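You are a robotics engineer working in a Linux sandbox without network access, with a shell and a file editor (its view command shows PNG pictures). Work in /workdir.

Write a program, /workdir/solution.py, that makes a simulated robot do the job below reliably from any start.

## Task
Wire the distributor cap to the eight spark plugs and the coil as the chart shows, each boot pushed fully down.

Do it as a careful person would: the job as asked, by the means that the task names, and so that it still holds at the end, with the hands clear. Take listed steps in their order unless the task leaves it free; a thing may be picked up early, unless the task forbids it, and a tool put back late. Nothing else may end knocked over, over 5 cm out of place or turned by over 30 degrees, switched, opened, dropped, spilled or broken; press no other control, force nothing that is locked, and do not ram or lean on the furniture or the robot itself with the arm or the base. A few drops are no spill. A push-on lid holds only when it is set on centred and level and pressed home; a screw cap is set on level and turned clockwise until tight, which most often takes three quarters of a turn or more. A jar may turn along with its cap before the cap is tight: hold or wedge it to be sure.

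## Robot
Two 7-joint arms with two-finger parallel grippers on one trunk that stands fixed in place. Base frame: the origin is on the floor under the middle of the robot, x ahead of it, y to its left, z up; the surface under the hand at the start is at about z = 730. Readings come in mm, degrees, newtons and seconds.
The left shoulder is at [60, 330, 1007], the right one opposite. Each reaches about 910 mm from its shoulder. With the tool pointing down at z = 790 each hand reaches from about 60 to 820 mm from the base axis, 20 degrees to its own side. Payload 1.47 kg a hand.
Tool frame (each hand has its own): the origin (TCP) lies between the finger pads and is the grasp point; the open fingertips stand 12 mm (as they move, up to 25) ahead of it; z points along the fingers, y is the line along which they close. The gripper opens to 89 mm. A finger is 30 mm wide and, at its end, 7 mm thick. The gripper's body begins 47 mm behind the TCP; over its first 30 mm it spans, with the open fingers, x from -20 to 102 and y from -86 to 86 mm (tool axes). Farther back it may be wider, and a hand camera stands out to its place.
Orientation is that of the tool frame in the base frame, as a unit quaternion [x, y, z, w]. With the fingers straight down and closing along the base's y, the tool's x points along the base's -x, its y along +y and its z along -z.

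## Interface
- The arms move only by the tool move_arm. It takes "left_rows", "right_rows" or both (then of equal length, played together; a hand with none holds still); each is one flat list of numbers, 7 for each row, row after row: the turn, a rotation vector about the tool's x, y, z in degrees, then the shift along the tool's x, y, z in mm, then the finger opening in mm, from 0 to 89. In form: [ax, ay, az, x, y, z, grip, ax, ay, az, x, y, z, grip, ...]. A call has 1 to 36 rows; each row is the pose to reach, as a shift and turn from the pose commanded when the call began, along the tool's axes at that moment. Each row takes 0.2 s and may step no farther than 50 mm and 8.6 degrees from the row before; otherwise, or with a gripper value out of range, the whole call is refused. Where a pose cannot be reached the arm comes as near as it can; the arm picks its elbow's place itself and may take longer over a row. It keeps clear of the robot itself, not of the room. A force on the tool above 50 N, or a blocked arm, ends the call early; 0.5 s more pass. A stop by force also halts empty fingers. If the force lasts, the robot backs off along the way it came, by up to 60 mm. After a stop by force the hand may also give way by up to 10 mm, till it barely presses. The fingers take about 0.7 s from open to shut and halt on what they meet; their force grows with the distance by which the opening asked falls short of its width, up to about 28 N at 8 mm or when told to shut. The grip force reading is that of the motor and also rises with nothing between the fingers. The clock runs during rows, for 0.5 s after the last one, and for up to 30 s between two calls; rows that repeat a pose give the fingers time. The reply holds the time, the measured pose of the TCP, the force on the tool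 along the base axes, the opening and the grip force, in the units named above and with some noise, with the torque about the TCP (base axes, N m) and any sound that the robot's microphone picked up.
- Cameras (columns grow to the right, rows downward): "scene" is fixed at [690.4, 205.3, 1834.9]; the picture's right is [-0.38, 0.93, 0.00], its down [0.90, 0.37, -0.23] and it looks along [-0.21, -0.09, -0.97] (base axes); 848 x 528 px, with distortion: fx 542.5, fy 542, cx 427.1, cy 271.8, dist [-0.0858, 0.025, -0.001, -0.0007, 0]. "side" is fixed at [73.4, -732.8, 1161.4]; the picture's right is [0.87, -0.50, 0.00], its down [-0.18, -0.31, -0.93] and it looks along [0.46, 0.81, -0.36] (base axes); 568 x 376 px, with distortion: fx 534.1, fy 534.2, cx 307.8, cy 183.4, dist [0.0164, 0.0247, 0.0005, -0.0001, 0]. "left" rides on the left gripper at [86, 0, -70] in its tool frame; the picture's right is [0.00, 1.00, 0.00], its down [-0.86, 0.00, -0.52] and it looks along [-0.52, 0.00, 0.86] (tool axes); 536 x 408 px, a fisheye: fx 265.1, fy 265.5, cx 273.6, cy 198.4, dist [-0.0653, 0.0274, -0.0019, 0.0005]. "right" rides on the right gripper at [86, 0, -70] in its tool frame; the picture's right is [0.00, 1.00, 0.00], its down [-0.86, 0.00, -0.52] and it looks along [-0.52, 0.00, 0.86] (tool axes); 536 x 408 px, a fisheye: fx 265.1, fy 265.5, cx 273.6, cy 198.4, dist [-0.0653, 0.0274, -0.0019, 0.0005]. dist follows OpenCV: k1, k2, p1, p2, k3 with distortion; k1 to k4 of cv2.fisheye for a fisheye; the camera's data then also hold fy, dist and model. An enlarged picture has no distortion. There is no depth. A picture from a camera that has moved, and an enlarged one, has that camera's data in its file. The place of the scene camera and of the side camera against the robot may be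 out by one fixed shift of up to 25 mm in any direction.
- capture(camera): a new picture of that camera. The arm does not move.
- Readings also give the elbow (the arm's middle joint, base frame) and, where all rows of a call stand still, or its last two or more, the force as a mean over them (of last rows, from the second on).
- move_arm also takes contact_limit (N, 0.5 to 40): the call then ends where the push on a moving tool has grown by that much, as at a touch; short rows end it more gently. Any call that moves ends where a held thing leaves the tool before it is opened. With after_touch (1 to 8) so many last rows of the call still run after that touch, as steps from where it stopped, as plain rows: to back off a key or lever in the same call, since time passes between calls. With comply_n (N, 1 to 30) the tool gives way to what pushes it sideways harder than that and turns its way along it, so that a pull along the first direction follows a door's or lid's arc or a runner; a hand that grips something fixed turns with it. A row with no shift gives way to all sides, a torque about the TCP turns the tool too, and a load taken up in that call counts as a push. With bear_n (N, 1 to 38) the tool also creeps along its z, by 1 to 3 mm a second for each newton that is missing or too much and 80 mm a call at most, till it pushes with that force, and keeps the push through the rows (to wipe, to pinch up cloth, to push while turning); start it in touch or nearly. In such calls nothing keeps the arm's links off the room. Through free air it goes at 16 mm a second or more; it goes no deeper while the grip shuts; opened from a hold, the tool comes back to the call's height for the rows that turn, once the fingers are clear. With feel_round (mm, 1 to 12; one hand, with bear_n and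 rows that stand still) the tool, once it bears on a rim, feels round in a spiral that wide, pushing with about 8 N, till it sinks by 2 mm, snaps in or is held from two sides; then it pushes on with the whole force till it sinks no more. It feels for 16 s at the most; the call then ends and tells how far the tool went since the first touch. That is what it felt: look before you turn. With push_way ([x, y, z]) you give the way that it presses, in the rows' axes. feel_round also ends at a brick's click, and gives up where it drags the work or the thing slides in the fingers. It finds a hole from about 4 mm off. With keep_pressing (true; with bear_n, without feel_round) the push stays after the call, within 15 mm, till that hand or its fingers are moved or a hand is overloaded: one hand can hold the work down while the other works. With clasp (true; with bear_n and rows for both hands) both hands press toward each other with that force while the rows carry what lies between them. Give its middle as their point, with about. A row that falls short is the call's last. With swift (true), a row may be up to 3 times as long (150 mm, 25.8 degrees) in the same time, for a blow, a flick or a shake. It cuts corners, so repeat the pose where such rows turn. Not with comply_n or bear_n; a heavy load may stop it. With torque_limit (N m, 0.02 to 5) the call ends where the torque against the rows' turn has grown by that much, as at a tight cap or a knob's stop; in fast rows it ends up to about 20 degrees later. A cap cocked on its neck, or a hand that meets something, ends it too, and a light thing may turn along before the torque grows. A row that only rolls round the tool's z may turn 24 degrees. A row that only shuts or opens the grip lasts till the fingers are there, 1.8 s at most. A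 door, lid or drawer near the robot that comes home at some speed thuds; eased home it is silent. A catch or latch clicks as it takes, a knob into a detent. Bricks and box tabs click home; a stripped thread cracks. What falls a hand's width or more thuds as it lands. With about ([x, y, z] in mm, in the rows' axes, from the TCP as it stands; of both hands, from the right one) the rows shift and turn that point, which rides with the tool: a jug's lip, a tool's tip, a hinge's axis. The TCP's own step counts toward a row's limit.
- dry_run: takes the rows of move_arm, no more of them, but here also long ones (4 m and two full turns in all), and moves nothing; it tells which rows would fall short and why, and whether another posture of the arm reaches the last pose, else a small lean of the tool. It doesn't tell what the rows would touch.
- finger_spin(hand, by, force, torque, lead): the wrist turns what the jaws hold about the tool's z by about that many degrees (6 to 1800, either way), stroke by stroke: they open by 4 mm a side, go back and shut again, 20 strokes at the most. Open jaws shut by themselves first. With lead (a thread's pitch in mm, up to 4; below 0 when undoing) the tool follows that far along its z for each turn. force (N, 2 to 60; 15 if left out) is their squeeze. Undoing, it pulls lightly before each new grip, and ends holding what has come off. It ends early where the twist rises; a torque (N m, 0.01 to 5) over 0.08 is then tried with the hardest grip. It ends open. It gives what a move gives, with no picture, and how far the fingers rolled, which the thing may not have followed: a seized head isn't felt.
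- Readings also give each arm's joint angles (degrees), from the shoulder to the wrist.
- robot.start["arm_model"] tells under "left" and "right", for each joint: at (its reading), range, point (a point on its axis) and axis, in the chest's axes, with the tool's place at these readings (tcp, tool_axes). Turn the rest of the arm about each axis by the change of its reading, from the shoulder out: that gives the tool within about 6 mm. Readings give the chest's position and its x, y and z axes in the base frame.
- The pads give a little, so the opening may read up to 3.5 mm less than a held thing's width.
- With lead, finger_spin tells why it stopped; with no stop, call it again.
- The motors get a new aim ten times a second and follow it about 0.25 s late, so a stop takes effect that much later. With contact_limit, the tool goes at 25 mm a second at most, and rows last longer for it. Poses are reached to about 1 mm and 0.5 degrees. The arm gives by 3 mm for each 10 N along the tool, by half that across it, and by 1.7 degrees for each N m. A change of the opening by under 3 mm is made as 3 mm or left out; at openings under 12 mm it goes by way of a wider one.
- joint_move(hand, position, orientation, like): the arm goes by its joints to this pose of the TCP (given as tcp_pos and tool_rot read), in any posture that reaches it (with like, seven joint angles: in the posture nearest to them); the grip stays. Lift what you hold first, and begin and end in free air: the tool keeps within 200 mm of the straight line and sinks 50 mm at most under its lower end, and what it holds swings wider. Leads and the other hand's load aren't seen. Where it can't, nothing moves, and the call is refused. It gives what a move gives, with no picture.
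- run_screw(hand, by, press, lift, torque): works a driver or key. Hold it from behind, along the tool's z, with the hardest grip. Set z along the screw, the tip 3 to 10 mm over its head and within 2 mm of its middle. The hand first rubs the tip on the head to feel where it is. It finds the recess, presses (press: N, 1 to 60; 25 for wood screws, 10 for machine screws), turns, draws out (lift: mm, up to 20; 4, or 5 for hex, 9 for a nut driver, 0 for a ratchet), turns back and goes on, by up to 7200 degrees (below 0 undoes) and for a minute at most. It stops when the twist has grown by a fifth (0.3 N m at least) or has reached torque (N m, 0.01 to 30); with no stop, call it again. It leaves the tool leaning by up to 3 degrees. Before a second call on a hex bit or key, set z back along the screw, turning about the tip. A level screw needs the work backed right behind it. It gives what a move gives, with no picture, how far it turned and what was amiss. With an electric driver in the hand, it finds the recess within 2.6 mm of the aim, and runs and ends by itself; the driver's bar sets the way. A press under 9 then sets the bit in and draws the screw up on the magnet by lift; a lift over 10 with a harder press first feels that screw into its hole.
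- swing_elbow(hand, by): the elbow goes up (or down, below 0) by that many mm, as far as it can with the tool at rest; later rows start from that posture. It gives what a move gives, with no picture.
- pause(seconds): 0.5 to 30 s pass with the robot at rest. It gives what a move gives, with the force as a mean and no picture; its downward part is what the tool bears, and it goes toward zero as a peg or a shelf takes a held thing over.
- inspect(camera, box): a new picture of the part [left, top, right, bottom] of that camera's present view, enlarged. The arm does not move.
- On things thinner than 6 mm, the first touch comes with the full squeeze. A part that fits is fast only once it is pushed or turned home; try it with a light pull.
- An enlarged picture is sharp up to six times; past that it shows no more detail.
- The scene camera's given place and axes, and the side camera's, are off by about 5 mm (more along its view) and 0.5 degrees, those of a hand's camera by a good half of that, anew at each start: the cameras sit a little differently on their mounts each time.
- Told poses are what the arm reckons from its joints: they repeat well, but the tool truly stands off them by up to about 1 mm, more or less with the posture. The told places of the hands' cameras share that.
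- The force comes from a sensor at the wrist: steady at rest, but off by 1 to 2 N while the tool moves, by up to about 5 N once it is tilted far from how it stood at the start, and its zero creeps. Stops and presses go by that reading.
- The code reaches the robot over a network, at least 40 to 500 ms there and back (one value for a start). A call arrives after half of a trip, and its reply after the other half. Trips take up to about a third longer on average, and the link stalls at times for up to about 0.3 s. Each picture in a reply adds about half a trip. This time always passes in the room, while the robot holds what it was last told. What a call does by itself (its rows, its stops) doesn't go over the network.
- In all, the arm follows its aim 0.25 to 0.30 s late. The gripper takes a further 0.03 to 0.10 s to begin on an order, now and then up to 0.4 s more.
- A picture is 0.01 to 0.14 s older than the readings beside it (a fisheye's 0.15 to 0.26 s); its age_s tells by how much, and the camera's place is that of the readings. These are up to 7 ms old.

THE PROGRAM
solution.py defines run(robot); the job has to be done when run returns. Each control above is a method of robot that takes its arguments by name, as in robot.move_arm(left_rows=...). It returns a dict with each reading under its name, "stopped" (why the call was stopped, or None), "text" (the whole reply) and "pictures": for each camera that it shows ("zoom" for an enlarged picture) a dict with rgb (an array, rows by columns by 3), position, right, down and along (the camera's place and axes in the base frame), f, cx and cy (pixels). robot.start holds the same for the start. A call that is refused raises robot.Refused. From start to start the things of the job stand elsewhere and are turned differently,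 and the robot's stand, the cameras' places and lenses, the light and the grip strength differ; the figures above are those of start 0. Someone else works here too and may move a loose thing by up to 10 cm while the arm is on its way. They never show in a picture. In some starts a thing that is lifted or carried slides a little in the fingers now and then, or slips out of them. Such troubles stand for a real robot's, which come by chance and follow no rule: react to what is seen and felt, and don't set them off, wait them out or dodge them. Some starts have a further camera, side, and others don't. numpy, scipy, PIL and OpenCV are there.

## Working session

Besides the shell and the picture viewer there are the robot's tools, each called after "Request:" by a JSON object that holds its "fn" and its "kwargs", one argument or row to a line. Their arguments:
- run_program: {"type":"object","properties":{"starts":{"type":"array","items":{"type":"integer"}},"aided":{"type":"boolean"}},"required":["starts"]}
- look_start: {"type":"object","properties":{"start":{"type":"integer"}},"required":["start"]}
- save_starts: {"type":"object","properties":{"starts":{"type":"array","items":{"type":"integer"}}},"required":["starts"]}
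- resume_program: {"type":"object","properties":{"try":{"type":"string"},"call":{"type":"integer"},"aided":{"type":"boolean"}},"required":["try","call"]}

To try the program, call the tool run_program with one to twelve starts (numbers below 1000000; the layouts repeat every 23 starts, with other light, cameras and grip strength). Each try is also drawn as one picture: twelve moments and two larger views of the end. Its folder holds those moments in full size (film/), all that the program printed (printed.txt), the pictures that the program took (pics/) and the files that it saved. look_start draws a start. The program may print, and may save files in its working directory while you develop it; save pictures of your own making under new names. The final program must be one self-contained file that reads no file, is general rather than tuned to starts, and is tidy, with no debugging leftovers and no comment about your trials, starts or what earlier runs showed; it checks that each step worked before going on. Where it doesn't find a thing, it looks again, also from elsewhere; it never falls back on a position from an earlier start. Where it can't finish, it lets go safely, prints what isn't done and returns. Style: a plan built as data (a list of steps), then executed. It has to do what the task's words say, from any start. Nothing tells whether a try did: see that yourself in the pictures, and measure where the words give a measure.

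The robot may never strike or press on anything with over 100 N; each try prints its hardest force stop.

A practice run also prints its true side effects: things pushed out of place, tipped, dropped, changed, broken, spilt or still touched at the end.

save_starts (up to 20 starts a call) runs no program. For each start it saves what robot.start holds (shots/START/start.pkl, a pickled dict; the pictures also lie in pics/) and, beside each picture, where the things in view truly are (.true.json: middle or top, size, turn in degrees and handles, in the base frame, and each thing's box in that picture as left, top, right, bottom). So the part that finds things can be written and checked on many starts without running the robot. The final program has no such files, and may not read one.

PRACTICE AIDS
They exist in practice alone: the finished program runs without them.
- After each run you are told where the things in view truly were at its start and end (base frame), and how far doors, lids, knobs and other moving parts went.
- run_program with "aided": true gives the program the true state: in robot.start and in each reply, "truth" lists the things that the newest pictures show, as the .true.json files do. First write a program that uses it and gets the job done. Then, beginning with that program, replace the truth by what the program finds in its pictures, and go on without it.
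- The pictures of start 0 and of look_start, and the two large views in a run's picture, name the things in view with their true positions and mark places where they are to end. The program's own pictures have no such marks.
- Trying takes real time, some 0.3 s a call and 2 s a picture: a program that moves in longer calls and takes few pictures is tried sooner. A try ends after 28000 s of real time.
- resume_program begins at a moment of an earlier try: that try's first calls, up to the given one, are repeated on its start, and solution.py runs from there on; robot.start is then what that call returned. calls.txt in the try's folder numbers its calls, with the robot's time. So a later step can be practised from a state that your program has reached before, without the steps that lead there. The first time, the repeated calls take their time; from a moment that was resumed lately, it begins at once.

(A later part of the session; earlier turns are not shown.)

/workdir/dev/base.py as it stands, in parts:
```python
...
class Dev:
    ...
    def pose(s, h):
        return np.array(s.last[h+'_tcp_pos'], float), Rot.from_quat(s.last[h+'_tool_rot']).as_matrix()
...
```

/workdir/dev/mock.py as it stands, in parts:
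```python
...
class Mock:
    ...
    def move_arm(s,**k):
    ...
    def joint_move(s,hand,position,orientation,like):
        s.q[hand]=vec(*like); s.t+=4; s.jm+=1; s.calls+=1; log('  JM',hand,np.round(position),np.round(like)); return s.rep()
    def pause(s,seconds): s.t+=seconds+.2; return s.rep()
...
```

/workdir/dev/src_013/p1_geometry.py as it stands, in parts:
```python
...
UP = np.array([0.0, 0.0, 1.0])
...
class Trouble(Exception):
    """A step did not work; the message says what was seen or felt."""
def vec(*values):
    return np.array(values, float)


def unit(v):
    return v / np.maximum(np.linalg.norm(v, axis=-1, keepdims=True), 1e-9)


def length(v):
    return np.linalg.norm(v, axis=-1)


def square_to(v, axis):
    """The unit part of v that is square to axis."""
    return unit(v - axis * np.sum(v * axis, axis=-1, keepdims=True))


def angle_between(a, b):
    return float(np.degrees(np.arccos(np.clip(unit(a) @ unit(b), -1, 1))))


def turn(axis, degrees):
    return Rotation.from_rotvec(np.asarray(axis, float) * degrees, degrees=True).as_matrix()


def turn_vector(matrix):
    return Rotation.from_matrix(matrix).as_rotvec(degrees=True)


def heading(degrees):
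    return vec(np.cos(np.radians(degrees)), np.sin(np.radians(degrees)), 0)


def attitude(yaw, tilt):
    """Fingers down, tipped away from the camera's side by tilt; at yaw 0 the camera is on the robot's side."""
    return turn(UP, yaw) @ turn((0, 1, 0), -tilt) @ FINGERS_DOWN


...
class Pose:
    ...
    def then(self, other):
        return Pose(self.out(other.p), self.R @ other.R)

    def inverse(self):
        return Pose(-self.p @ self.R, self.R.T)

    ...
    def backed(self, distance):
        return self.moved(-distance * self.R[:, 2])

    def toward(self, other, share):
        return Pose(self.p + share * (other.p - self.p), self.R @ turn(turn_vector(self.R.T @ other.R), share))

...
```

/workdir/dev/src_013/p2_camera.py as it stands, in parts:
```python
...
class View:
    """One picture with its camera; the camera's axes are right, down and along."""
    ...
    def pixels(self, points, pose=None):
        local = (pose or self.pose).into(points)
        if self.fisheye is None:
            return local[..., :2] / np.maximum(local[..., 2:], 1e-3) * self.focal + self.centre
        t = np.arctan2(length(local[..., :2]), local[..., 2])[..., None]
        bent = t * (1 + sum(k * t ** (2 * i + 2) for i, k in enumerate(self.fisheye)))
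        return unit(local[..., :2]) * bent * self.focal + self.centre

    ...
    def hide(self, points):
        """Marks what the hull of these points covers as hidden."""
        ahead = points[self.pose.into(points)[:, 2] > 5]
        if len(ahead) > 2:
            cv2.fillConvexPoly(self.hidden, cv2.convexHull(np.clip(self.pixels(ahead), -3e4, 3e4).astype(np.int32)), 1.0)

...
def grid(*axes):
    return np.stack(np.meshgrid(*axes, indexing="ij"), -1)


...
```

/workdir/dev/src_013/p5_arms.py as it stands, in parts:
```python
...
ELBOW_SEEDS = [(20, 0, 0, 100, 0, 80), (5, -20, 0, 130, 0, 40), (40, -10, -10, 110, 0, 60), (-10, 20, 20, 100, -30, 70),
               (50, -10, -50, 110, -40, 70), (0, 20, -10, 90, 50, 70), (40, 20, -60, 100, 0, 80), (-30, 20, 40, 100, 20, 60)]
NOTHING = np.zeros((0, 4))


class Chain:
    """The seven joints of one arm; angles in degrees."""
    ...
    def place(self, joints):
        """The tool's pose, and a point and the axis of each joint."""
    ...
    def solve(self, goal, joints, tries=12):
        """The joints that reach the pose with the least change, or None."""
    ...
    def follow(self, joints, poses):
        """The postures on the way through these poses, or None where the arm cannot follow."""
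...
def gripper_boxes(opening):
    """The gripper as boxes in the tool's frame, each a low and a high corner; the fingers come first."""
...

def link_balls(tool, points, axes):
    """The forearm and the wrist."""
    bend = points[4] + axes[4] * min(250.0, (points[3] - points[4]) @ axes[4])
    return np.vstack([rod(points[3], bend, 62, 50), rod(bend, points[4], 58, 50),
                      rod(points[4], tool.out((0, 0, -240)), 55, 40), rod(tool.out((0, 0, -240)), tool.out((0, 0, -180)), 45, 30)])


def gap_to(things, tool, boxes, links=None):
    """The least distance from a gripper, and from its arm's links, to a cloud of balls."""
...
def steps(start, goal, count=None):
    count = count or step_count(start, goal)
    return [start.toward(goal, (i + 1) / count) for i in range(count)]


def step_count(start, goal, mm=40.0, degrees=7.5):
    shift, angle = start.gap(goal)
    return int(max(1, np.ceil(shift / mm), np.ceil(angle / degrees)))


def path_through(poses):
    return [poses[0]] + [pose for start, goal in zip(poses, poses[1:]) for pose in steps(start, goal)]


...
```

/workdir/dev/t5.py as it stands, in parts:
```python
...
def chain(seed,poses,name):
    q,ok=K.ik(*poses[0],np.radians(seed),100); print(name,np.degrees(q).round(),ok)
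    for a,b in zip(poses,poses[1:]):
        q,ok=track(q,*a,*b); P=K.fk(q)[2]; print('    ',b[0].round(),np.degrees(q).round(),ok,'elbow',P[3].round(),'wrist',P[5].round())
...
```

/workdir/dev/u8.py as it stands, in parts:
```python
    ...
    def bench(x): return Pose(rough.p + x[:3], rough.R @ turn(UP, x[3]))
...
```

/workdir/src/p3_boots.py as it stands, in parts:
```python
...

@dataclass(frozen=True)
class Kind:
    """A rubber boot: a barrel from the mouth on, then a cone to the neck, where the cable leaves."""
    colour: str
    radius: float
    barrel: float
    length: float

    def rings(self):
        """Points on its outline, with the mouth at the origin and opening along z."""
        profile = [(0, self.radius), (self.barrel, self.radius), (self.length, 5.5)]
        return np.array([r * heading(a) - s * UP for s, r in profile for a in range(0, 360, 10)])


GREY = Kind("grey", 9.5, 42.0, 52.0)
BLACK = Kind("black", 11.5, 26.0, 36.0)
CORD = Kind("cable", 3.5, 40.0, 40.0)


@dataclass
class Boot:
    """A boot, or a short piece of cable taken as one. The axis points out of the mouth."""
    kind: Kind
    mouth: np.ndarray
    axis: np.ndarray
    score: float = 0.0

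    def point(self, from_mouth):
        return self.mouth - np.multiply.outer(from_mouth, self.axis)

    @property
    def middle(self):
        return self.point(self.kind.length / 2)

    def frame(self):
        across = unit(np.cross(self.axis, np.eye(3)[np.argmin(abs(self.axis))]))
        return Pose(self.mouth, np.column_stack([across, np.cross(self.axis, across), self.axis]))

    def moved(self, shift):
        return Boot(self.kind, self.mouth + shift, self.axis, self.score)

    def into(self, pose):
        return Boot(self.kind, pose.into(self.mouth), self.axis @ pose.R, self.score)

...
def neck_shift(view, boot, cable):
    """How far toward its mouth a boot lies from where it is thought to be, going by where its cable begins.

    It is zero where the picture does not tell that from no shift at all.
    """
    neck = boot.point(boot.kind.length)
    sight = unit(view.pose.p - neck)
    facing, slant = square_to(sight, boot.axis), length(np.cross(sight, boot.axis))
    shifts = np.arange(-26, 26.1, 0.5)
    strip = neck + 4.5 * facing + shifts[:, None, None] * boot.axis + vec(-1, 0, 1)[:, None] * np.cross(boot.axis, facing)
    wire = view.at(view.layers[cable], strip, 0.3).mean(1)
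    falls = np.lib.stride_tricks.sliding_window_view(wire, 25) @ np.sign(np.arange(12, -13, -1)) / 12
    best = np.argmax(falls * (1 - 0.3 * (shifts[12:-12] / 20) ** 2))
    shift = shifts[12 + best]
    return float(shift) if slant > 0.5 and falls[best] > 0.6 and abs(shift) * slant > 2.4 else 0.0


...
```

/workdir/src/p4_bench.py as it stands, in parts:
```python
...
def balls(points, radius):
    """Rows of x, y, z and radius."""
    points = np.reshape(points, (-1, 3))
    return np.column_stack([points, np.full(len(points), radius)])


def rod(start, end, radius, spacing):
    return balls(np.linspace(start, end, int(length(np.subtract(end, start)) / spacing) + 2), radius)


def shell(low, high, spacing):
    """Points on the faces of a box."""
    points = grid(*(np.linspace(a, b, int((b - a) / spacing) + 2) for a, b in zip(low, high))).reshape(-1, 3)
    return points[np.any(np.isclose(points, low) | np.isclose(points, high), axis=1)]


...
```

View /workdir/v/a.png

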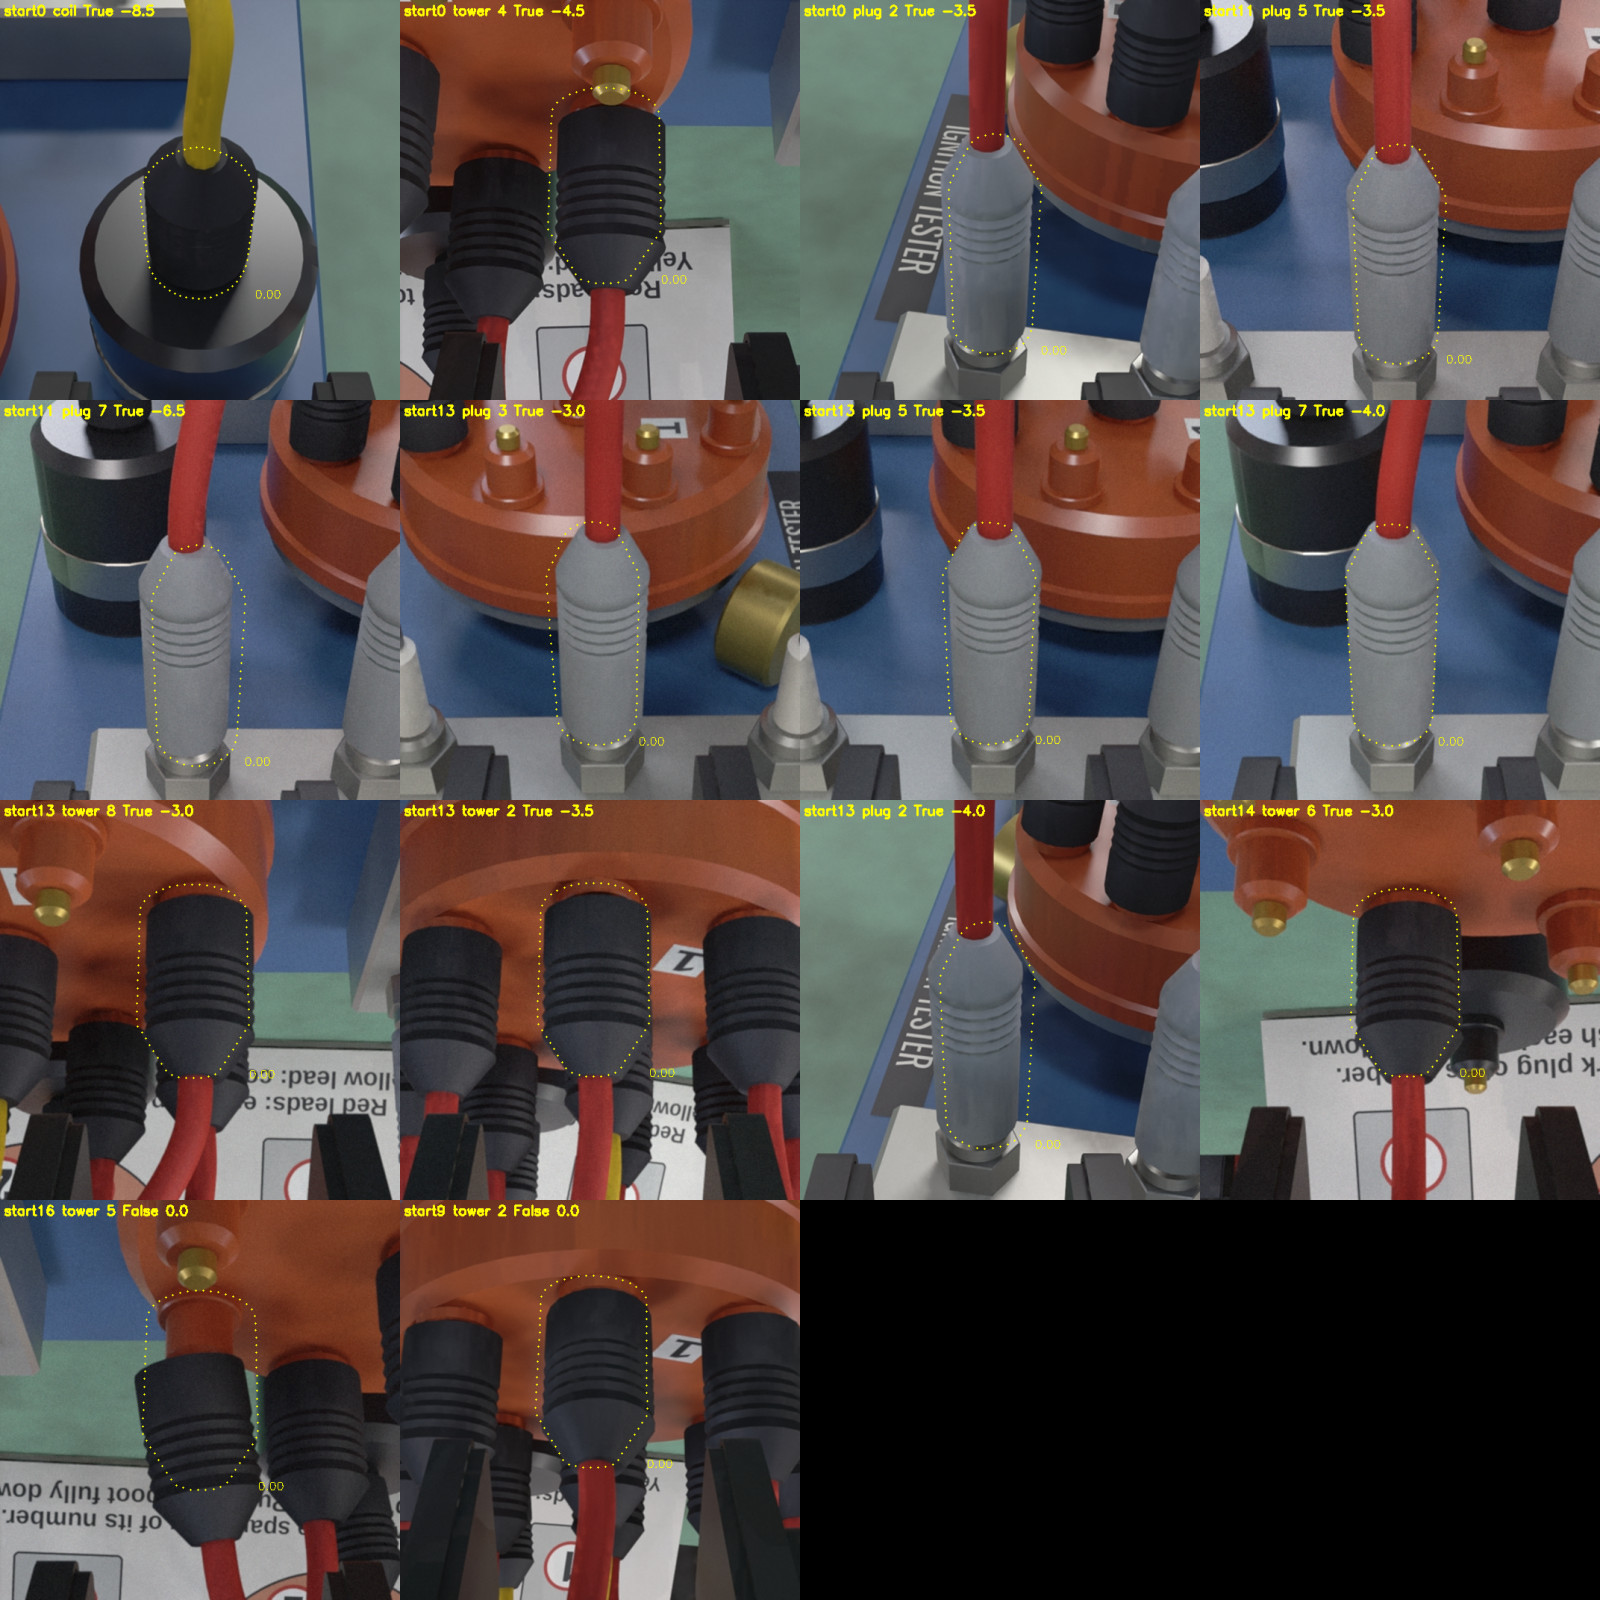

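```bash
cd /workdir && python3 - <<'E'
s=open('src/p3_boots.py').read()
s=s.replace("strip = neck + 4.5 * facing","strip = neck + CORD.radius * facing")
open('src/p3_boots.py','w').write(s)

s=open('src/p5_arms.py').read()
head=s[:s.index('@dataclass\nclass Route')]
head=head.replace("NOTHING = np.zeros((0, 4))\n","NOTHING = np.zeros((0, 4))\nTABLE_HEIGHT = 730.0\nWIDE_OPEN = 89.0\n")
new='''@dataclass
class Route:
    """Poses for one arm. At the later ones the other arm will have moved on; others, if given, stand in for it."""
    poses: list
    later: list = ()
    opening: float = None
    others: np.ndarray = None
    margin: float = 0.0


class Arm:
    """One arm: its readings, what it was last told, its camera, what it holds, and the bench as it finds it."""

    def __init__(self, start, hand):
        self.hand = hand
        self.side = 1 if hand == "left" else -1
        self.chain = Chain(start, hand)
        self.read(start)
        self.aim = self.pose
        self.opening = min(self.width, WIDE_OPEN)
        self.lens = View(start["pictures"][hand])
        self.mount = self.pose.inverse().then(self.lens.pose)
        self.mount_error = Pose(np.zeros(3), np.eye(3))
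        self.gains = np.ones(3, np.float32)
        self.held = None
        self.bench = Pose(TABLE_HEIGHT * UP, np.eye(3))
        self.map(balls(grid(np.arange(300, 900, 60), np.arange(-420, 480, 60), [60]), 50.0), NOTHING)

    def read(self, reply):
        own = {key[len(self.hand) + 1:]: value for key, value in reply.items() if key.startswith(self.hand)}
        self.pose = Pose(vec(*own["tcp_pos"]), Rotation.from_quat(own["tool_rot"]).as_matrix())
        self.joints = vec(*own["joint angles"])
        self.force = vec(*own.get("mean force", own["wrist_force"]))
        self.width = own["gripper_width"]

    def map(self, things, cables):
        """Takes note of what stands on the table, given as balls in the bench's frame."""
        self.things, self.cables = (np.column_stack([self.bench.out(part[:, :3]), part[:, 3]]) for part in (things, cables))

    @property
    def table(self):
        return self.bench.p[2]

    @property
    def height(self):
        return self.pose.p[2] - self.table

    def facing(self, yaw, tilt):
        """An attitude against the bench, with the yaw mirrored for the right arm."""
        return self.bench.R @ attitude(self.side * yaw, tilt)

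    def viewpoint(self, target, R, distance, off_axis):
        """The tool pose whose camera has the target at that distance, that many degrees toward the fingers from z."""
        return Pose(target - R @ (self.mount.p + distance * turn((0, 1, 0), -off_axis) @ UP), R)

    def shape(self, joints=None, opening=None):
        """The whole arm as a cloud of balls."""
        tool, points, axes = self.chain.place(self.joints if joints is None else joints)
        skin = np.vstack([shell(*box, 30) for box in gripper_boxes(opening or self.width)])
        return np.vstack([balls(tool.out(skin), 12.0), link_balls(tool, points, axes) + (0, 0, 0, 8), rod(points[1], points[3], 73, 50)])

    def detours(self, goal):
        """Postures to go through where the direct way to the goal is not free."""
        random = np.random.default_rng(0)
        middle = (self.joints + goal) / 2
        return [np.clip(middle + random.normal(size=7) * spread, self.chain.low + 8, self.chain.high - 8) for spread in range(10, 40)]

    def check_hold(self):
        """Notes whether what was held has slipped away, or left only its cable in the fingers; tells whether it has."""
        if not self.held or self.width > self.held.kind.radius:
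            return False
        self.held = Boot(CORD, self.held.mouth, self.held.axis) if self.width > CORD.radius else None
        return True


class Rig:
    """The robot's two arms, moved clear of the bench and of each other."""

    def __init__(self, robot):
        self.robot = robot
        self.left, self.right = self.arms = [Arm(robot.start, hand) for hand in ("left", "right")]
        self.stands = np.vstack([rod(arm.chain.points[1] - 280 * UP, arm.chain.points[1], 73, 50) for arm in self.arms])
        self.heard = ""

    def other(self, arm):
        return self.right if arm is self.left else self.left

    def read(self, reply, pressing=False):
        """Takes in a reply; returns why the call was stopped, or None."""
        self.heard = " ".join(line for line in reply["text"].splitlines() if line.startswith("heard"))
        for arm in self.arms:
            arm.read(reply)
            if reply["stopped"] or not pressing:
                arm.aim = arm.pose
        slipped = [arm.hand for arm in self.arms if arm.check_hold()]
        if slipped:
            raise Trouble(f"the lead has slipped in the {' and the '.join(slipped)} hand")
        return reply["stopped"]

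    def wait(self, seconds):
        self.read(self.robot.pause(seconds=seconds))

    # ------------------------------------------------------------ planning

    def gap(self, arm, postures, opening=None, others=None):
        """The least distance from the arm in these postures to the table, the bench and the other arm or other things."""
        boxes = gripper_boxes(opening or arm.width)
        things = np.vstack([arm.things, self.stands, self.other(arm).shape() if others is None else others])
        least = 60.0
        for joints in postures:
            tool, points, axes = arm.chain.place(joints)
            links = link_balls(tool, points, axes)
            least = min(least, gap_to(things, tool, boxes, links), lowest(tool, boxes) - arm.table,
                        (links[:, 2] - links[:, 3]).min() - arm.table)
        return least

    def crowd(self, arm):
        """The other arm and the cables."""
        return np.vstack([self.other(arm).shape(), arm.cables])

    def is_free(self, arm, postures, wanted):
        """Whether the way keeps the wanted gap, cables included, or at least the gap that it has at its ends."""
        others = self.crowd(arm)
        gaps = [self.gap(arm, part, None, others) for part in (postures, [postures[0], postures[-1]])]
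        return gaps[0] > min(wanted, gaps[1] - 1)

    def ease(self, arm, joints, route):
        """How freely the arm goes from a posture along a route, up to 30; below zero, it cannot."""
        soon = path_through(route.poses)
        postures = arm.chain.follow(joints, soon + path_through([soon[-1], *route.later]))
        if postures is None:
            return -100.0
        margin = arm.chain.margin(postures) - 3
        if margin < 0:
            return margin
        gap = min(self.gap(arm, postures[:len(soon)], route.opening, route.others),
                  self.gap(arm, postures[len(soon):], route.opening, NOTHING)) - route.margin
        return gap - 1 if gap < -1 else min(margin, 22) + min(gap + 1, 8)

    def postures(self, arm, route):
        """Postures at a route's first pose from which the arm can follow it, each with its ease, best first."""
        found = []
        for seed in ELBOW_SEEDS:
            guesses = [vec(*seed, wrist) for wrist in (-130, -45, 45, 130)]
            guess = min(guesses, key=lambda joints: arm.chain.place(joints)[0].gap(route.poses[0])[1])
            joints = arm.chain.solve(route.poses[0], guess, 40)
            if joints is not None and all(abs(joints - other).max() > 8 for _, other in found):
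                found.append((self.ease(arm, joints, route), joints))
        return sorted((item for item in found if item[0] >= 0), key=lambda item: -item[0])

    # ------------------------------------------------------------ moving

    def play(self, paths, pressing=False, **options):
        """Plays equally long lists of poses, one for each arm given; returns why it was stopped, or None."""
        for first in range(0, len(next(iter(paths.values()))), 36):
            rows = {}
            for arm, path in paths.items():
                part = path[first:first + 36]
                rows[f"{arm.hand}_rows"] = [float(value) for pose in part for value in (
                    *turn_vector(arm.aim.R.T @ pose.R), *arm.aim.into(pose.p), arm.opening)]
                arm.aim = part[-1]
            stopped = self.read(self.robot.move_arm(**rows, **options), pressing)
            if stopped:
                return stopped
        return None

    def move(self, goals, speed=1.0):
        """Moves each arm given straight to its goal, starting and ending gently so that a held lead does not swing."""
        for _ in range(2):
            count = max(step_count(arm.aim, goal, 30 * speed, 5.3 * speed) for arm, goal in goals.items())
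            if count > 2 and any(arm.held for arm in goals):
                count = max(count, 10)
            shares = (1 - np.cos(np.pi * np.arange(1, count + 1) / count)) / 2
            stopped = self.play({arm: [arm.aim.toward(goal, share) for share in shares] for arm, goal in goals.items()})
            short = [arm for arm, goal in goals.items() if stopped or max(arm.pose.gap(goal)) > 6]
            if not short:
                return
            if stopped or any(length(arm.force) > 10 for arm in short):
                break
        raise Trouble(f"the {short[0].hand} arm did not arrive: {stopped or 'it fell short'}")

    def try_move(self, arm, goal, speed=1.0):
        """Moves straight to the goal if the arm can do so without nearing anything; tells whether it did."""
        way = arm.chain.follow(arm.joints, steps(arm.pose, goal))
        if not way or self.gap(arm, way) < min(self.gap(arm, [arm.joints]), 10) - 1:
            return False
        self.move({arm: goal}, speed)
        return True

    def swing_to(self, arm, *postures):
        """Goes by the joints through these postures if the way is high and free; tells whether it did."""
        postures = [arm.joints, *postures]
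        goals = [arm.chain.place(joints)[0] for joints in postures]
        way = np.vstack([np.linspace(a, b, int(abs(b - a).max() / 6) + 2) for a, b in zip(postures, postures[1:])])
        if min(goal.p[2] for goal in goals) < arm.table + 150 or not self.is_free(arm, way, 15) or self.gap(arm, way) < 10:
            return False
        for goal, joints in zip(goals[1:], postures[1:]):
            try:
                stopped = self.read(self.robot.joint_move(
                    hand=arm.hand, position=goal.p.tolist(), orientation=Rotation.from_matrix(goal.R).as_quat().tolist(),
                    like=joints.tolist()))
            except self.robot.Refused:
                return False
            if stopped:
                raise Trouble(f"the {arm.hand} arm did not arrive: {stopped}")
        return True

    def try_travel(self, arm, route, detour=False):
        """Takes the arm to a route's first pose, in a posture from which it can follow it; tells whether it did."""
        goal = route.poses[0]
        way = arm.chain.follow(arm.joints, steps(arm.pose, goal))
        straight = -1
        if way and arm.chain.margin(way) > min(3, arm.chain.margin(arm.joints) - 1) and self.is_free(arm, [arm.joints, *way], 6):
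            straight = self.ease(arm, way[-1], route)
        if straight < (10 if arm.held else 20):
            for ease, joints in self.postures(arm, route):
                if straight < 0 or ease > straight + 6:
                    if self.swing_to(arm, joints) or (detour and any(self.swing_to(arm, via, joints) for via in arm.detours(joints))):
                        straight = 0
                        break
        if straight >= 0 and max(arm.pose.gap(goal)) > 3:
            self.move({arm: goal})
        return straight >= 0

    def travel(self, arm, routes):
        """Takes the arm to the start of the first route that it can follow, and returns that route."""
        reachable = []
        for route in routes:
            if self.try_travel(arm, route):
                return route
            if self.postures(arm, route):
                reachable.append(route)
                if len(reachable) == 3:
                    break
        for _ in range(2 if reachable else 0):
            self.rise(arm)
            for detour, route in product((False, True), reachable):
                if self.try_travel(arm, route, detour):
                    return route
        raise Trouble(f"the {arm.hand} arm finds no free way")

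    def rise(self, arm):
        """Takes the hand higher and back or toward its own side, if it can."""
        back, aside = -square_to(arm.pose.R[:, 2], UP), vec(0, arm.side, 0)
        for up, out in product((130, 80, 40), (60 * back + 40 * aside, 80 * aside, 60 * back, 0 * back, 60 * heading(0))):
            if self.try_move(arm, arm.pose.moved(up * UP + out)):
                return

    def feel(self, arm, shift, pace, force=3.0):
        """Shifts the hand by that many mm a row until it touches something; tells whether it did."""
        path = steps(arm.aim, arm.aim.moved(shift), int(length(shift) / pace) + 1)
        return self.play({arm: path}, contact_limit=force) is not None

    # ------------------------------------------------------------ gripping

    def grip(self, arm, opening):
        if opening != arm.opening:
            arm.opening = opening
            self.play({arm: [arm.aim]})

    def close_on(self, arm, boot):
        """Shuts the fingers on a boot, which centres it between them, and checks its width."""
        self.grip(arm, 0)
        width, radius = arm.width, boot.kind.radius
        if not radius < width < 2 * radius + 2:
            self.let_go(arm, 2 * radius + 10)
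            raise Trouble(f"the {arm.hand} fingers closed to {width:.0f} mm")
        held = boot.into(arm.pose)
        arm.held = Boot(boot.kind, held.mouth * (1, 0, 1), unit(held.axis * (1, 0, 1)))

    def release(self, arm, opening):
        arm.held = None
        self.grip(arm, opening)

    def let_go(self, arm, opening):
        """Opens the fingers and draws them back."""
        self.release(arm, opening)
        self.move({arm: arm.pose.backed(70)}, 0.6)

    # ------------------------------------------------------------ looking

    def look(self, arm, target, radius, aspect=1.0):
        """An enlarged picture from a hand's camera of what lies within that radius of the target."""
        camera = arm.pose.then(arm.mount)
        middle = arm.lens.pixels(target, camera)
        half = vec(aspect, 1) * max(40, arm.lens.focal[0] * np.arctan2(radius, length(target - camera.p)))
        low, high = np.maximum(middle - half, 0), np.minimum(middle + half, arm.lens.size)
        if np.any(high - low < 50) or angle_between(target - camera.p, camera.R[:, 2]) > 58:
            raise Trouble(f"the {arm.hand} camera looks the wrong way")
        view = View(self.robot.inspect(camera=arm.hand, box=[int(v) for v in (*low, *high)])["pictures"]["zoom"])
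        view.rgb *= arm.gains
        view.pose = view.pose.then(arm.mount_error)
        for hand in self.arms:
            boxes = gripper_boxes(hand.width)
            for low, high in boxes[:-2] if hand is arm else boxes:
                view.hide(hand.pose.out(shell(low - 0.8, high + 0.8, 30)))
        return view

    def view(self, arm, target, R, distance, radius, aspect=1.0, off_axis=22.0):
        """Takes the camera to a view of the target in that attitude, or as near to it as can be, and looks."""
        toward_shoulder = unit(np.cross(target - arm.chain.points[1], UP))
        sight = R @ turn((0, 1, 0), -off_axis) @ UP
        changes = sorted(product((0, 12, 25, 38), (0, 35, 70), (0, 25, -25, 60, -60, 180)), key=lambda c: 4 * c[0] + c[1] + abs(c[2]))
        poses = [arm.viewpoint(target, turn(toward_shoulder, lean) @ turn(sight, roll) @ R, distance + farther, off_axis)
                 for lean, farther, roll in changes]
        others = self.crowd(arm)
        self.travel(arm, [Route([pose], opening=WIDE_OPEN, others=others, margin=5) for pose in poses])
        self.grip(arm, WIDE_OPEN)
        return self.look(arm, target, radius, aspect)
'''
head=head.replace('''def link_balls(''','''def lowest(tool, boxes):
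    """The height of the lowest corner of the boxes."""
    return tool.p[2] + (boxes * tool.R[2]).min(1).sum(1).min()


def link_balls(''')
open('src/p5_arms.py','w').write(head+new)
E
cat dev/w3.py | head -50; python3 dev/w3.py 2>&1 | tail -20
```

```text
exec(open('/workdir/dev/lib.py').read())
import re
def neck_slide(view, boot, cable):
    """How far toward its mouth a boot lies from where it is thought to be, going by where its cable begins"""
    neck = boot.point(boot.kind.length)
    facing = square_to(view.pose.p - neck, boot.axis)
    across = np.cross(boot.axis, facing)
    shifts = np.arange(-26, 26.1, 0.5)
    line = neck + 3.5 * facing + shifts[:, None, None] * boot.axis + vec(-1, 0, 1)[:, None] * across
    wire = view.at(view.layers[cable], line, 0.3).mean(1)
    falls = np.lib.stride_tricks.sliding_window_view(wire, 25) @ np.sign(np.arange(12, -13, -1)) / 12
    best = np.argmax(falls * (1 - 0.3 * (shifts[12:-12] / 20) ** 2))
    return shifts[12 + best], falls[best]
def entries(run):
    L=open(f'/workdir/runs/{run}/log.txt').read().splitlines(); st=''; post=None; cable='red'; k=0; out=[]; tr={}
    for l in L:
        m=re.search(r'> (\w+) ?(.*)',l)
        if m:
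            if m[1]=='wire': cable=m[2].split()[0]
            if m[1]=='fit': post=m[2].strip()
            if m[1] in('take','hang','catch','fit','push_home'): st=m[1]
        m=re.search(r'TRUTH held (\w+) mid \[(.*?)\] true (.*)',l)
        if m:
            mid=np.array(m[2].split(),float); T=[np.array(x.split(),float) for x in re.findall(r'\[(.*?)\]',m[3])]; tr[m[1]]=min(T,key=lambda t:np.linalg.norm(t-mid))-mid
        m=re.search(r'look (\d+) (measure_held|fit|catch) (\w+)',l)
        if m: out.append((int(m[1]),m[2],m[3],st,post,cable,tr.get(m[3])))
        if 'look ' in l: tr={}
    return out
if __name__=='__main__':
  R={}
  for d in sorted(glob.glob('/workdir/runs/013_*')):
    run=os.path.basename(d); posts=bench_posts(157.5)
    for n,who,hand,st,post,cable,tr in entries(run):
        if who=='catch': continue
        v=LV(run,n); A=v.info['arms'][hand]
        if who=='fit': b=Boot(posts[post].kind,posts[post].at(posts[post].seat),-UP).out(v.bench); key=('post',b.kind.colour,post[:2] in('co',))
        else:
            if not A['held']: continue
            h=BT(A['held']); b=h.out(Pose(A['p'],A['R']))
            if length(v.info['target']-b.point(12))>5: continue
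            key=(st,b.kind.colour,cable=='yellow' and h.axis[0]<0)
        s,q=neck_slide(v,b,cable); R.setdefault(key,[]).append((s,q,run[9:],n,np.nan if tr is None or who=='fit' else tr@h.axis))
  for k in sorted(R):
    a=np.array([(x[0],x[1],x[4]) for x in R[k]]); med=np.median(a[:,0])
    print(k,len(a),'s pct',np.percentile(a[:,0],[0,5,25,50,75,95,100]),'q',np.percentile(a[:,1],[0,5,50]),'s-true %.1f+-%.1f'%(np.nanmean(a[:,0]-a[:,2]),np.nanstd(a[:,0]-a[:,2])))
    print('     ',[(x[2],x[3],float(x[0]),round(float(x[1]),1),round(float(x[4]),1)) for x in R[k] if abs(x[0]-med)>3.5 or x[1]<.5][:14])
('hang', 'black', np.True_) 11 s pct [-17.5  -16.75 -12.5   -8.    -7.25  -4.    -2.  ] q [0.7  0.78 0.94] s-true nan+-nan
      [('0', 68, -13.0, 0.7, nan), ('11', 73, -2.0, 0.9, nan), ('15', 69, -17.5, 0.9, nan), ('16', 54, -16.0, 0.9, nan), ('9', 69, -12.0, 1.0, nan)]
('hang', 'grey', False) 103 s pct [-5.   -3.45 -2.   -1.5  -0.5   0.    1.5 ] q [0.63 0.94 1.  ] s-true -1.3+-1.6
      []
('post', 'black', False) 90 s pct [-13.5  -3.   -1.5  -1.   -0.5   0.5   1.5] q [0.31 0.99 1.  ] s-true nan+-nan
      [('16', 88, -13.5, 0.3, nan)]
('post', 'black', True) 11 s pct [-10.    -9.75  -8.    -6.5   -2.75   1.5    2.  ] q [0.95 0.96 0.99] s-true nan+-nan
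      [('11', 89, 0.0, 1.0, nan), ('13', 84, 2.0, 1.0, nan), ('2', 68, 1.0, 1.0, nan)]
('post', 'grey', False) 79 s pct [-16.   -4.   -2.5  -1.5  -1.    0.    1. ] q [0.26 0.64 0.98] s-true nan+-nan
      [('11', 163, -5.5, 0.7, nan), ('16', 195, -16.0, 0.3, nan), ('9', 228, -5.5, 0.5, nan)]
('push_home', 'black', False) 90 s pct [-15.   -1.5  -0.5   0.    0.5   1.    1.5] q [0.33 0.99 1.  ] s-true -0.3+-0.7
      [('16', 87, -9.5, 1.0, -11.1), ('8', 81, 0.5, 0.3, nan), ('9', 221, -15.0, 0.7, -13.4)]
('push_home', 'black', np.True_) 11 s pct [-12.5  -11.75  -9.    -7.    -4.    -0.75   0.  ] q [0.83 0.85 0.94] s-true nan+-nan
      [('11', 88, -2.0, 0.9, nan), ('14', 91, -11.0, 1.0, nan), ('16', 69, -12.5, 0.9, nan), ('2', 67, -1.5, 1.0, nan), ('8', 87, 0.0, 1.0, nan)]
('push_home', 'grey', False) 79 s pct [-5.   -3.5  -2.5  -2.   -1.5  -0.45  0.5 ] q [0.83 0.97 1.  ] s-true -1.7+-1.5
      []
('take', 'black', np.True_) 11 s pct [-18.5  -16.5  -13.    -9.    -8.5   -4.75  -2.  ] q [0.73 0.78 0.89] s-true nan+-nan
      [('11', 72, -2.0, 0.9, nan), ('15', 68, -18.5, 0.9, nan), ('16', 53, -14.5, 0.9, nan), ('9', 68, -14.0, 1.0, nan)]
('take', 'grey', False) 85 s pct [-15.5  -2.5  -2.   -1.5  -1.   -0.5   4. ] q [0.3  0.96 1.  ] s-true -1.3+-2.8
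      [('14', 200, -15.5, 0.3, 1.3), ('2', 74, 4.0, 1.0, -0.1)]
```

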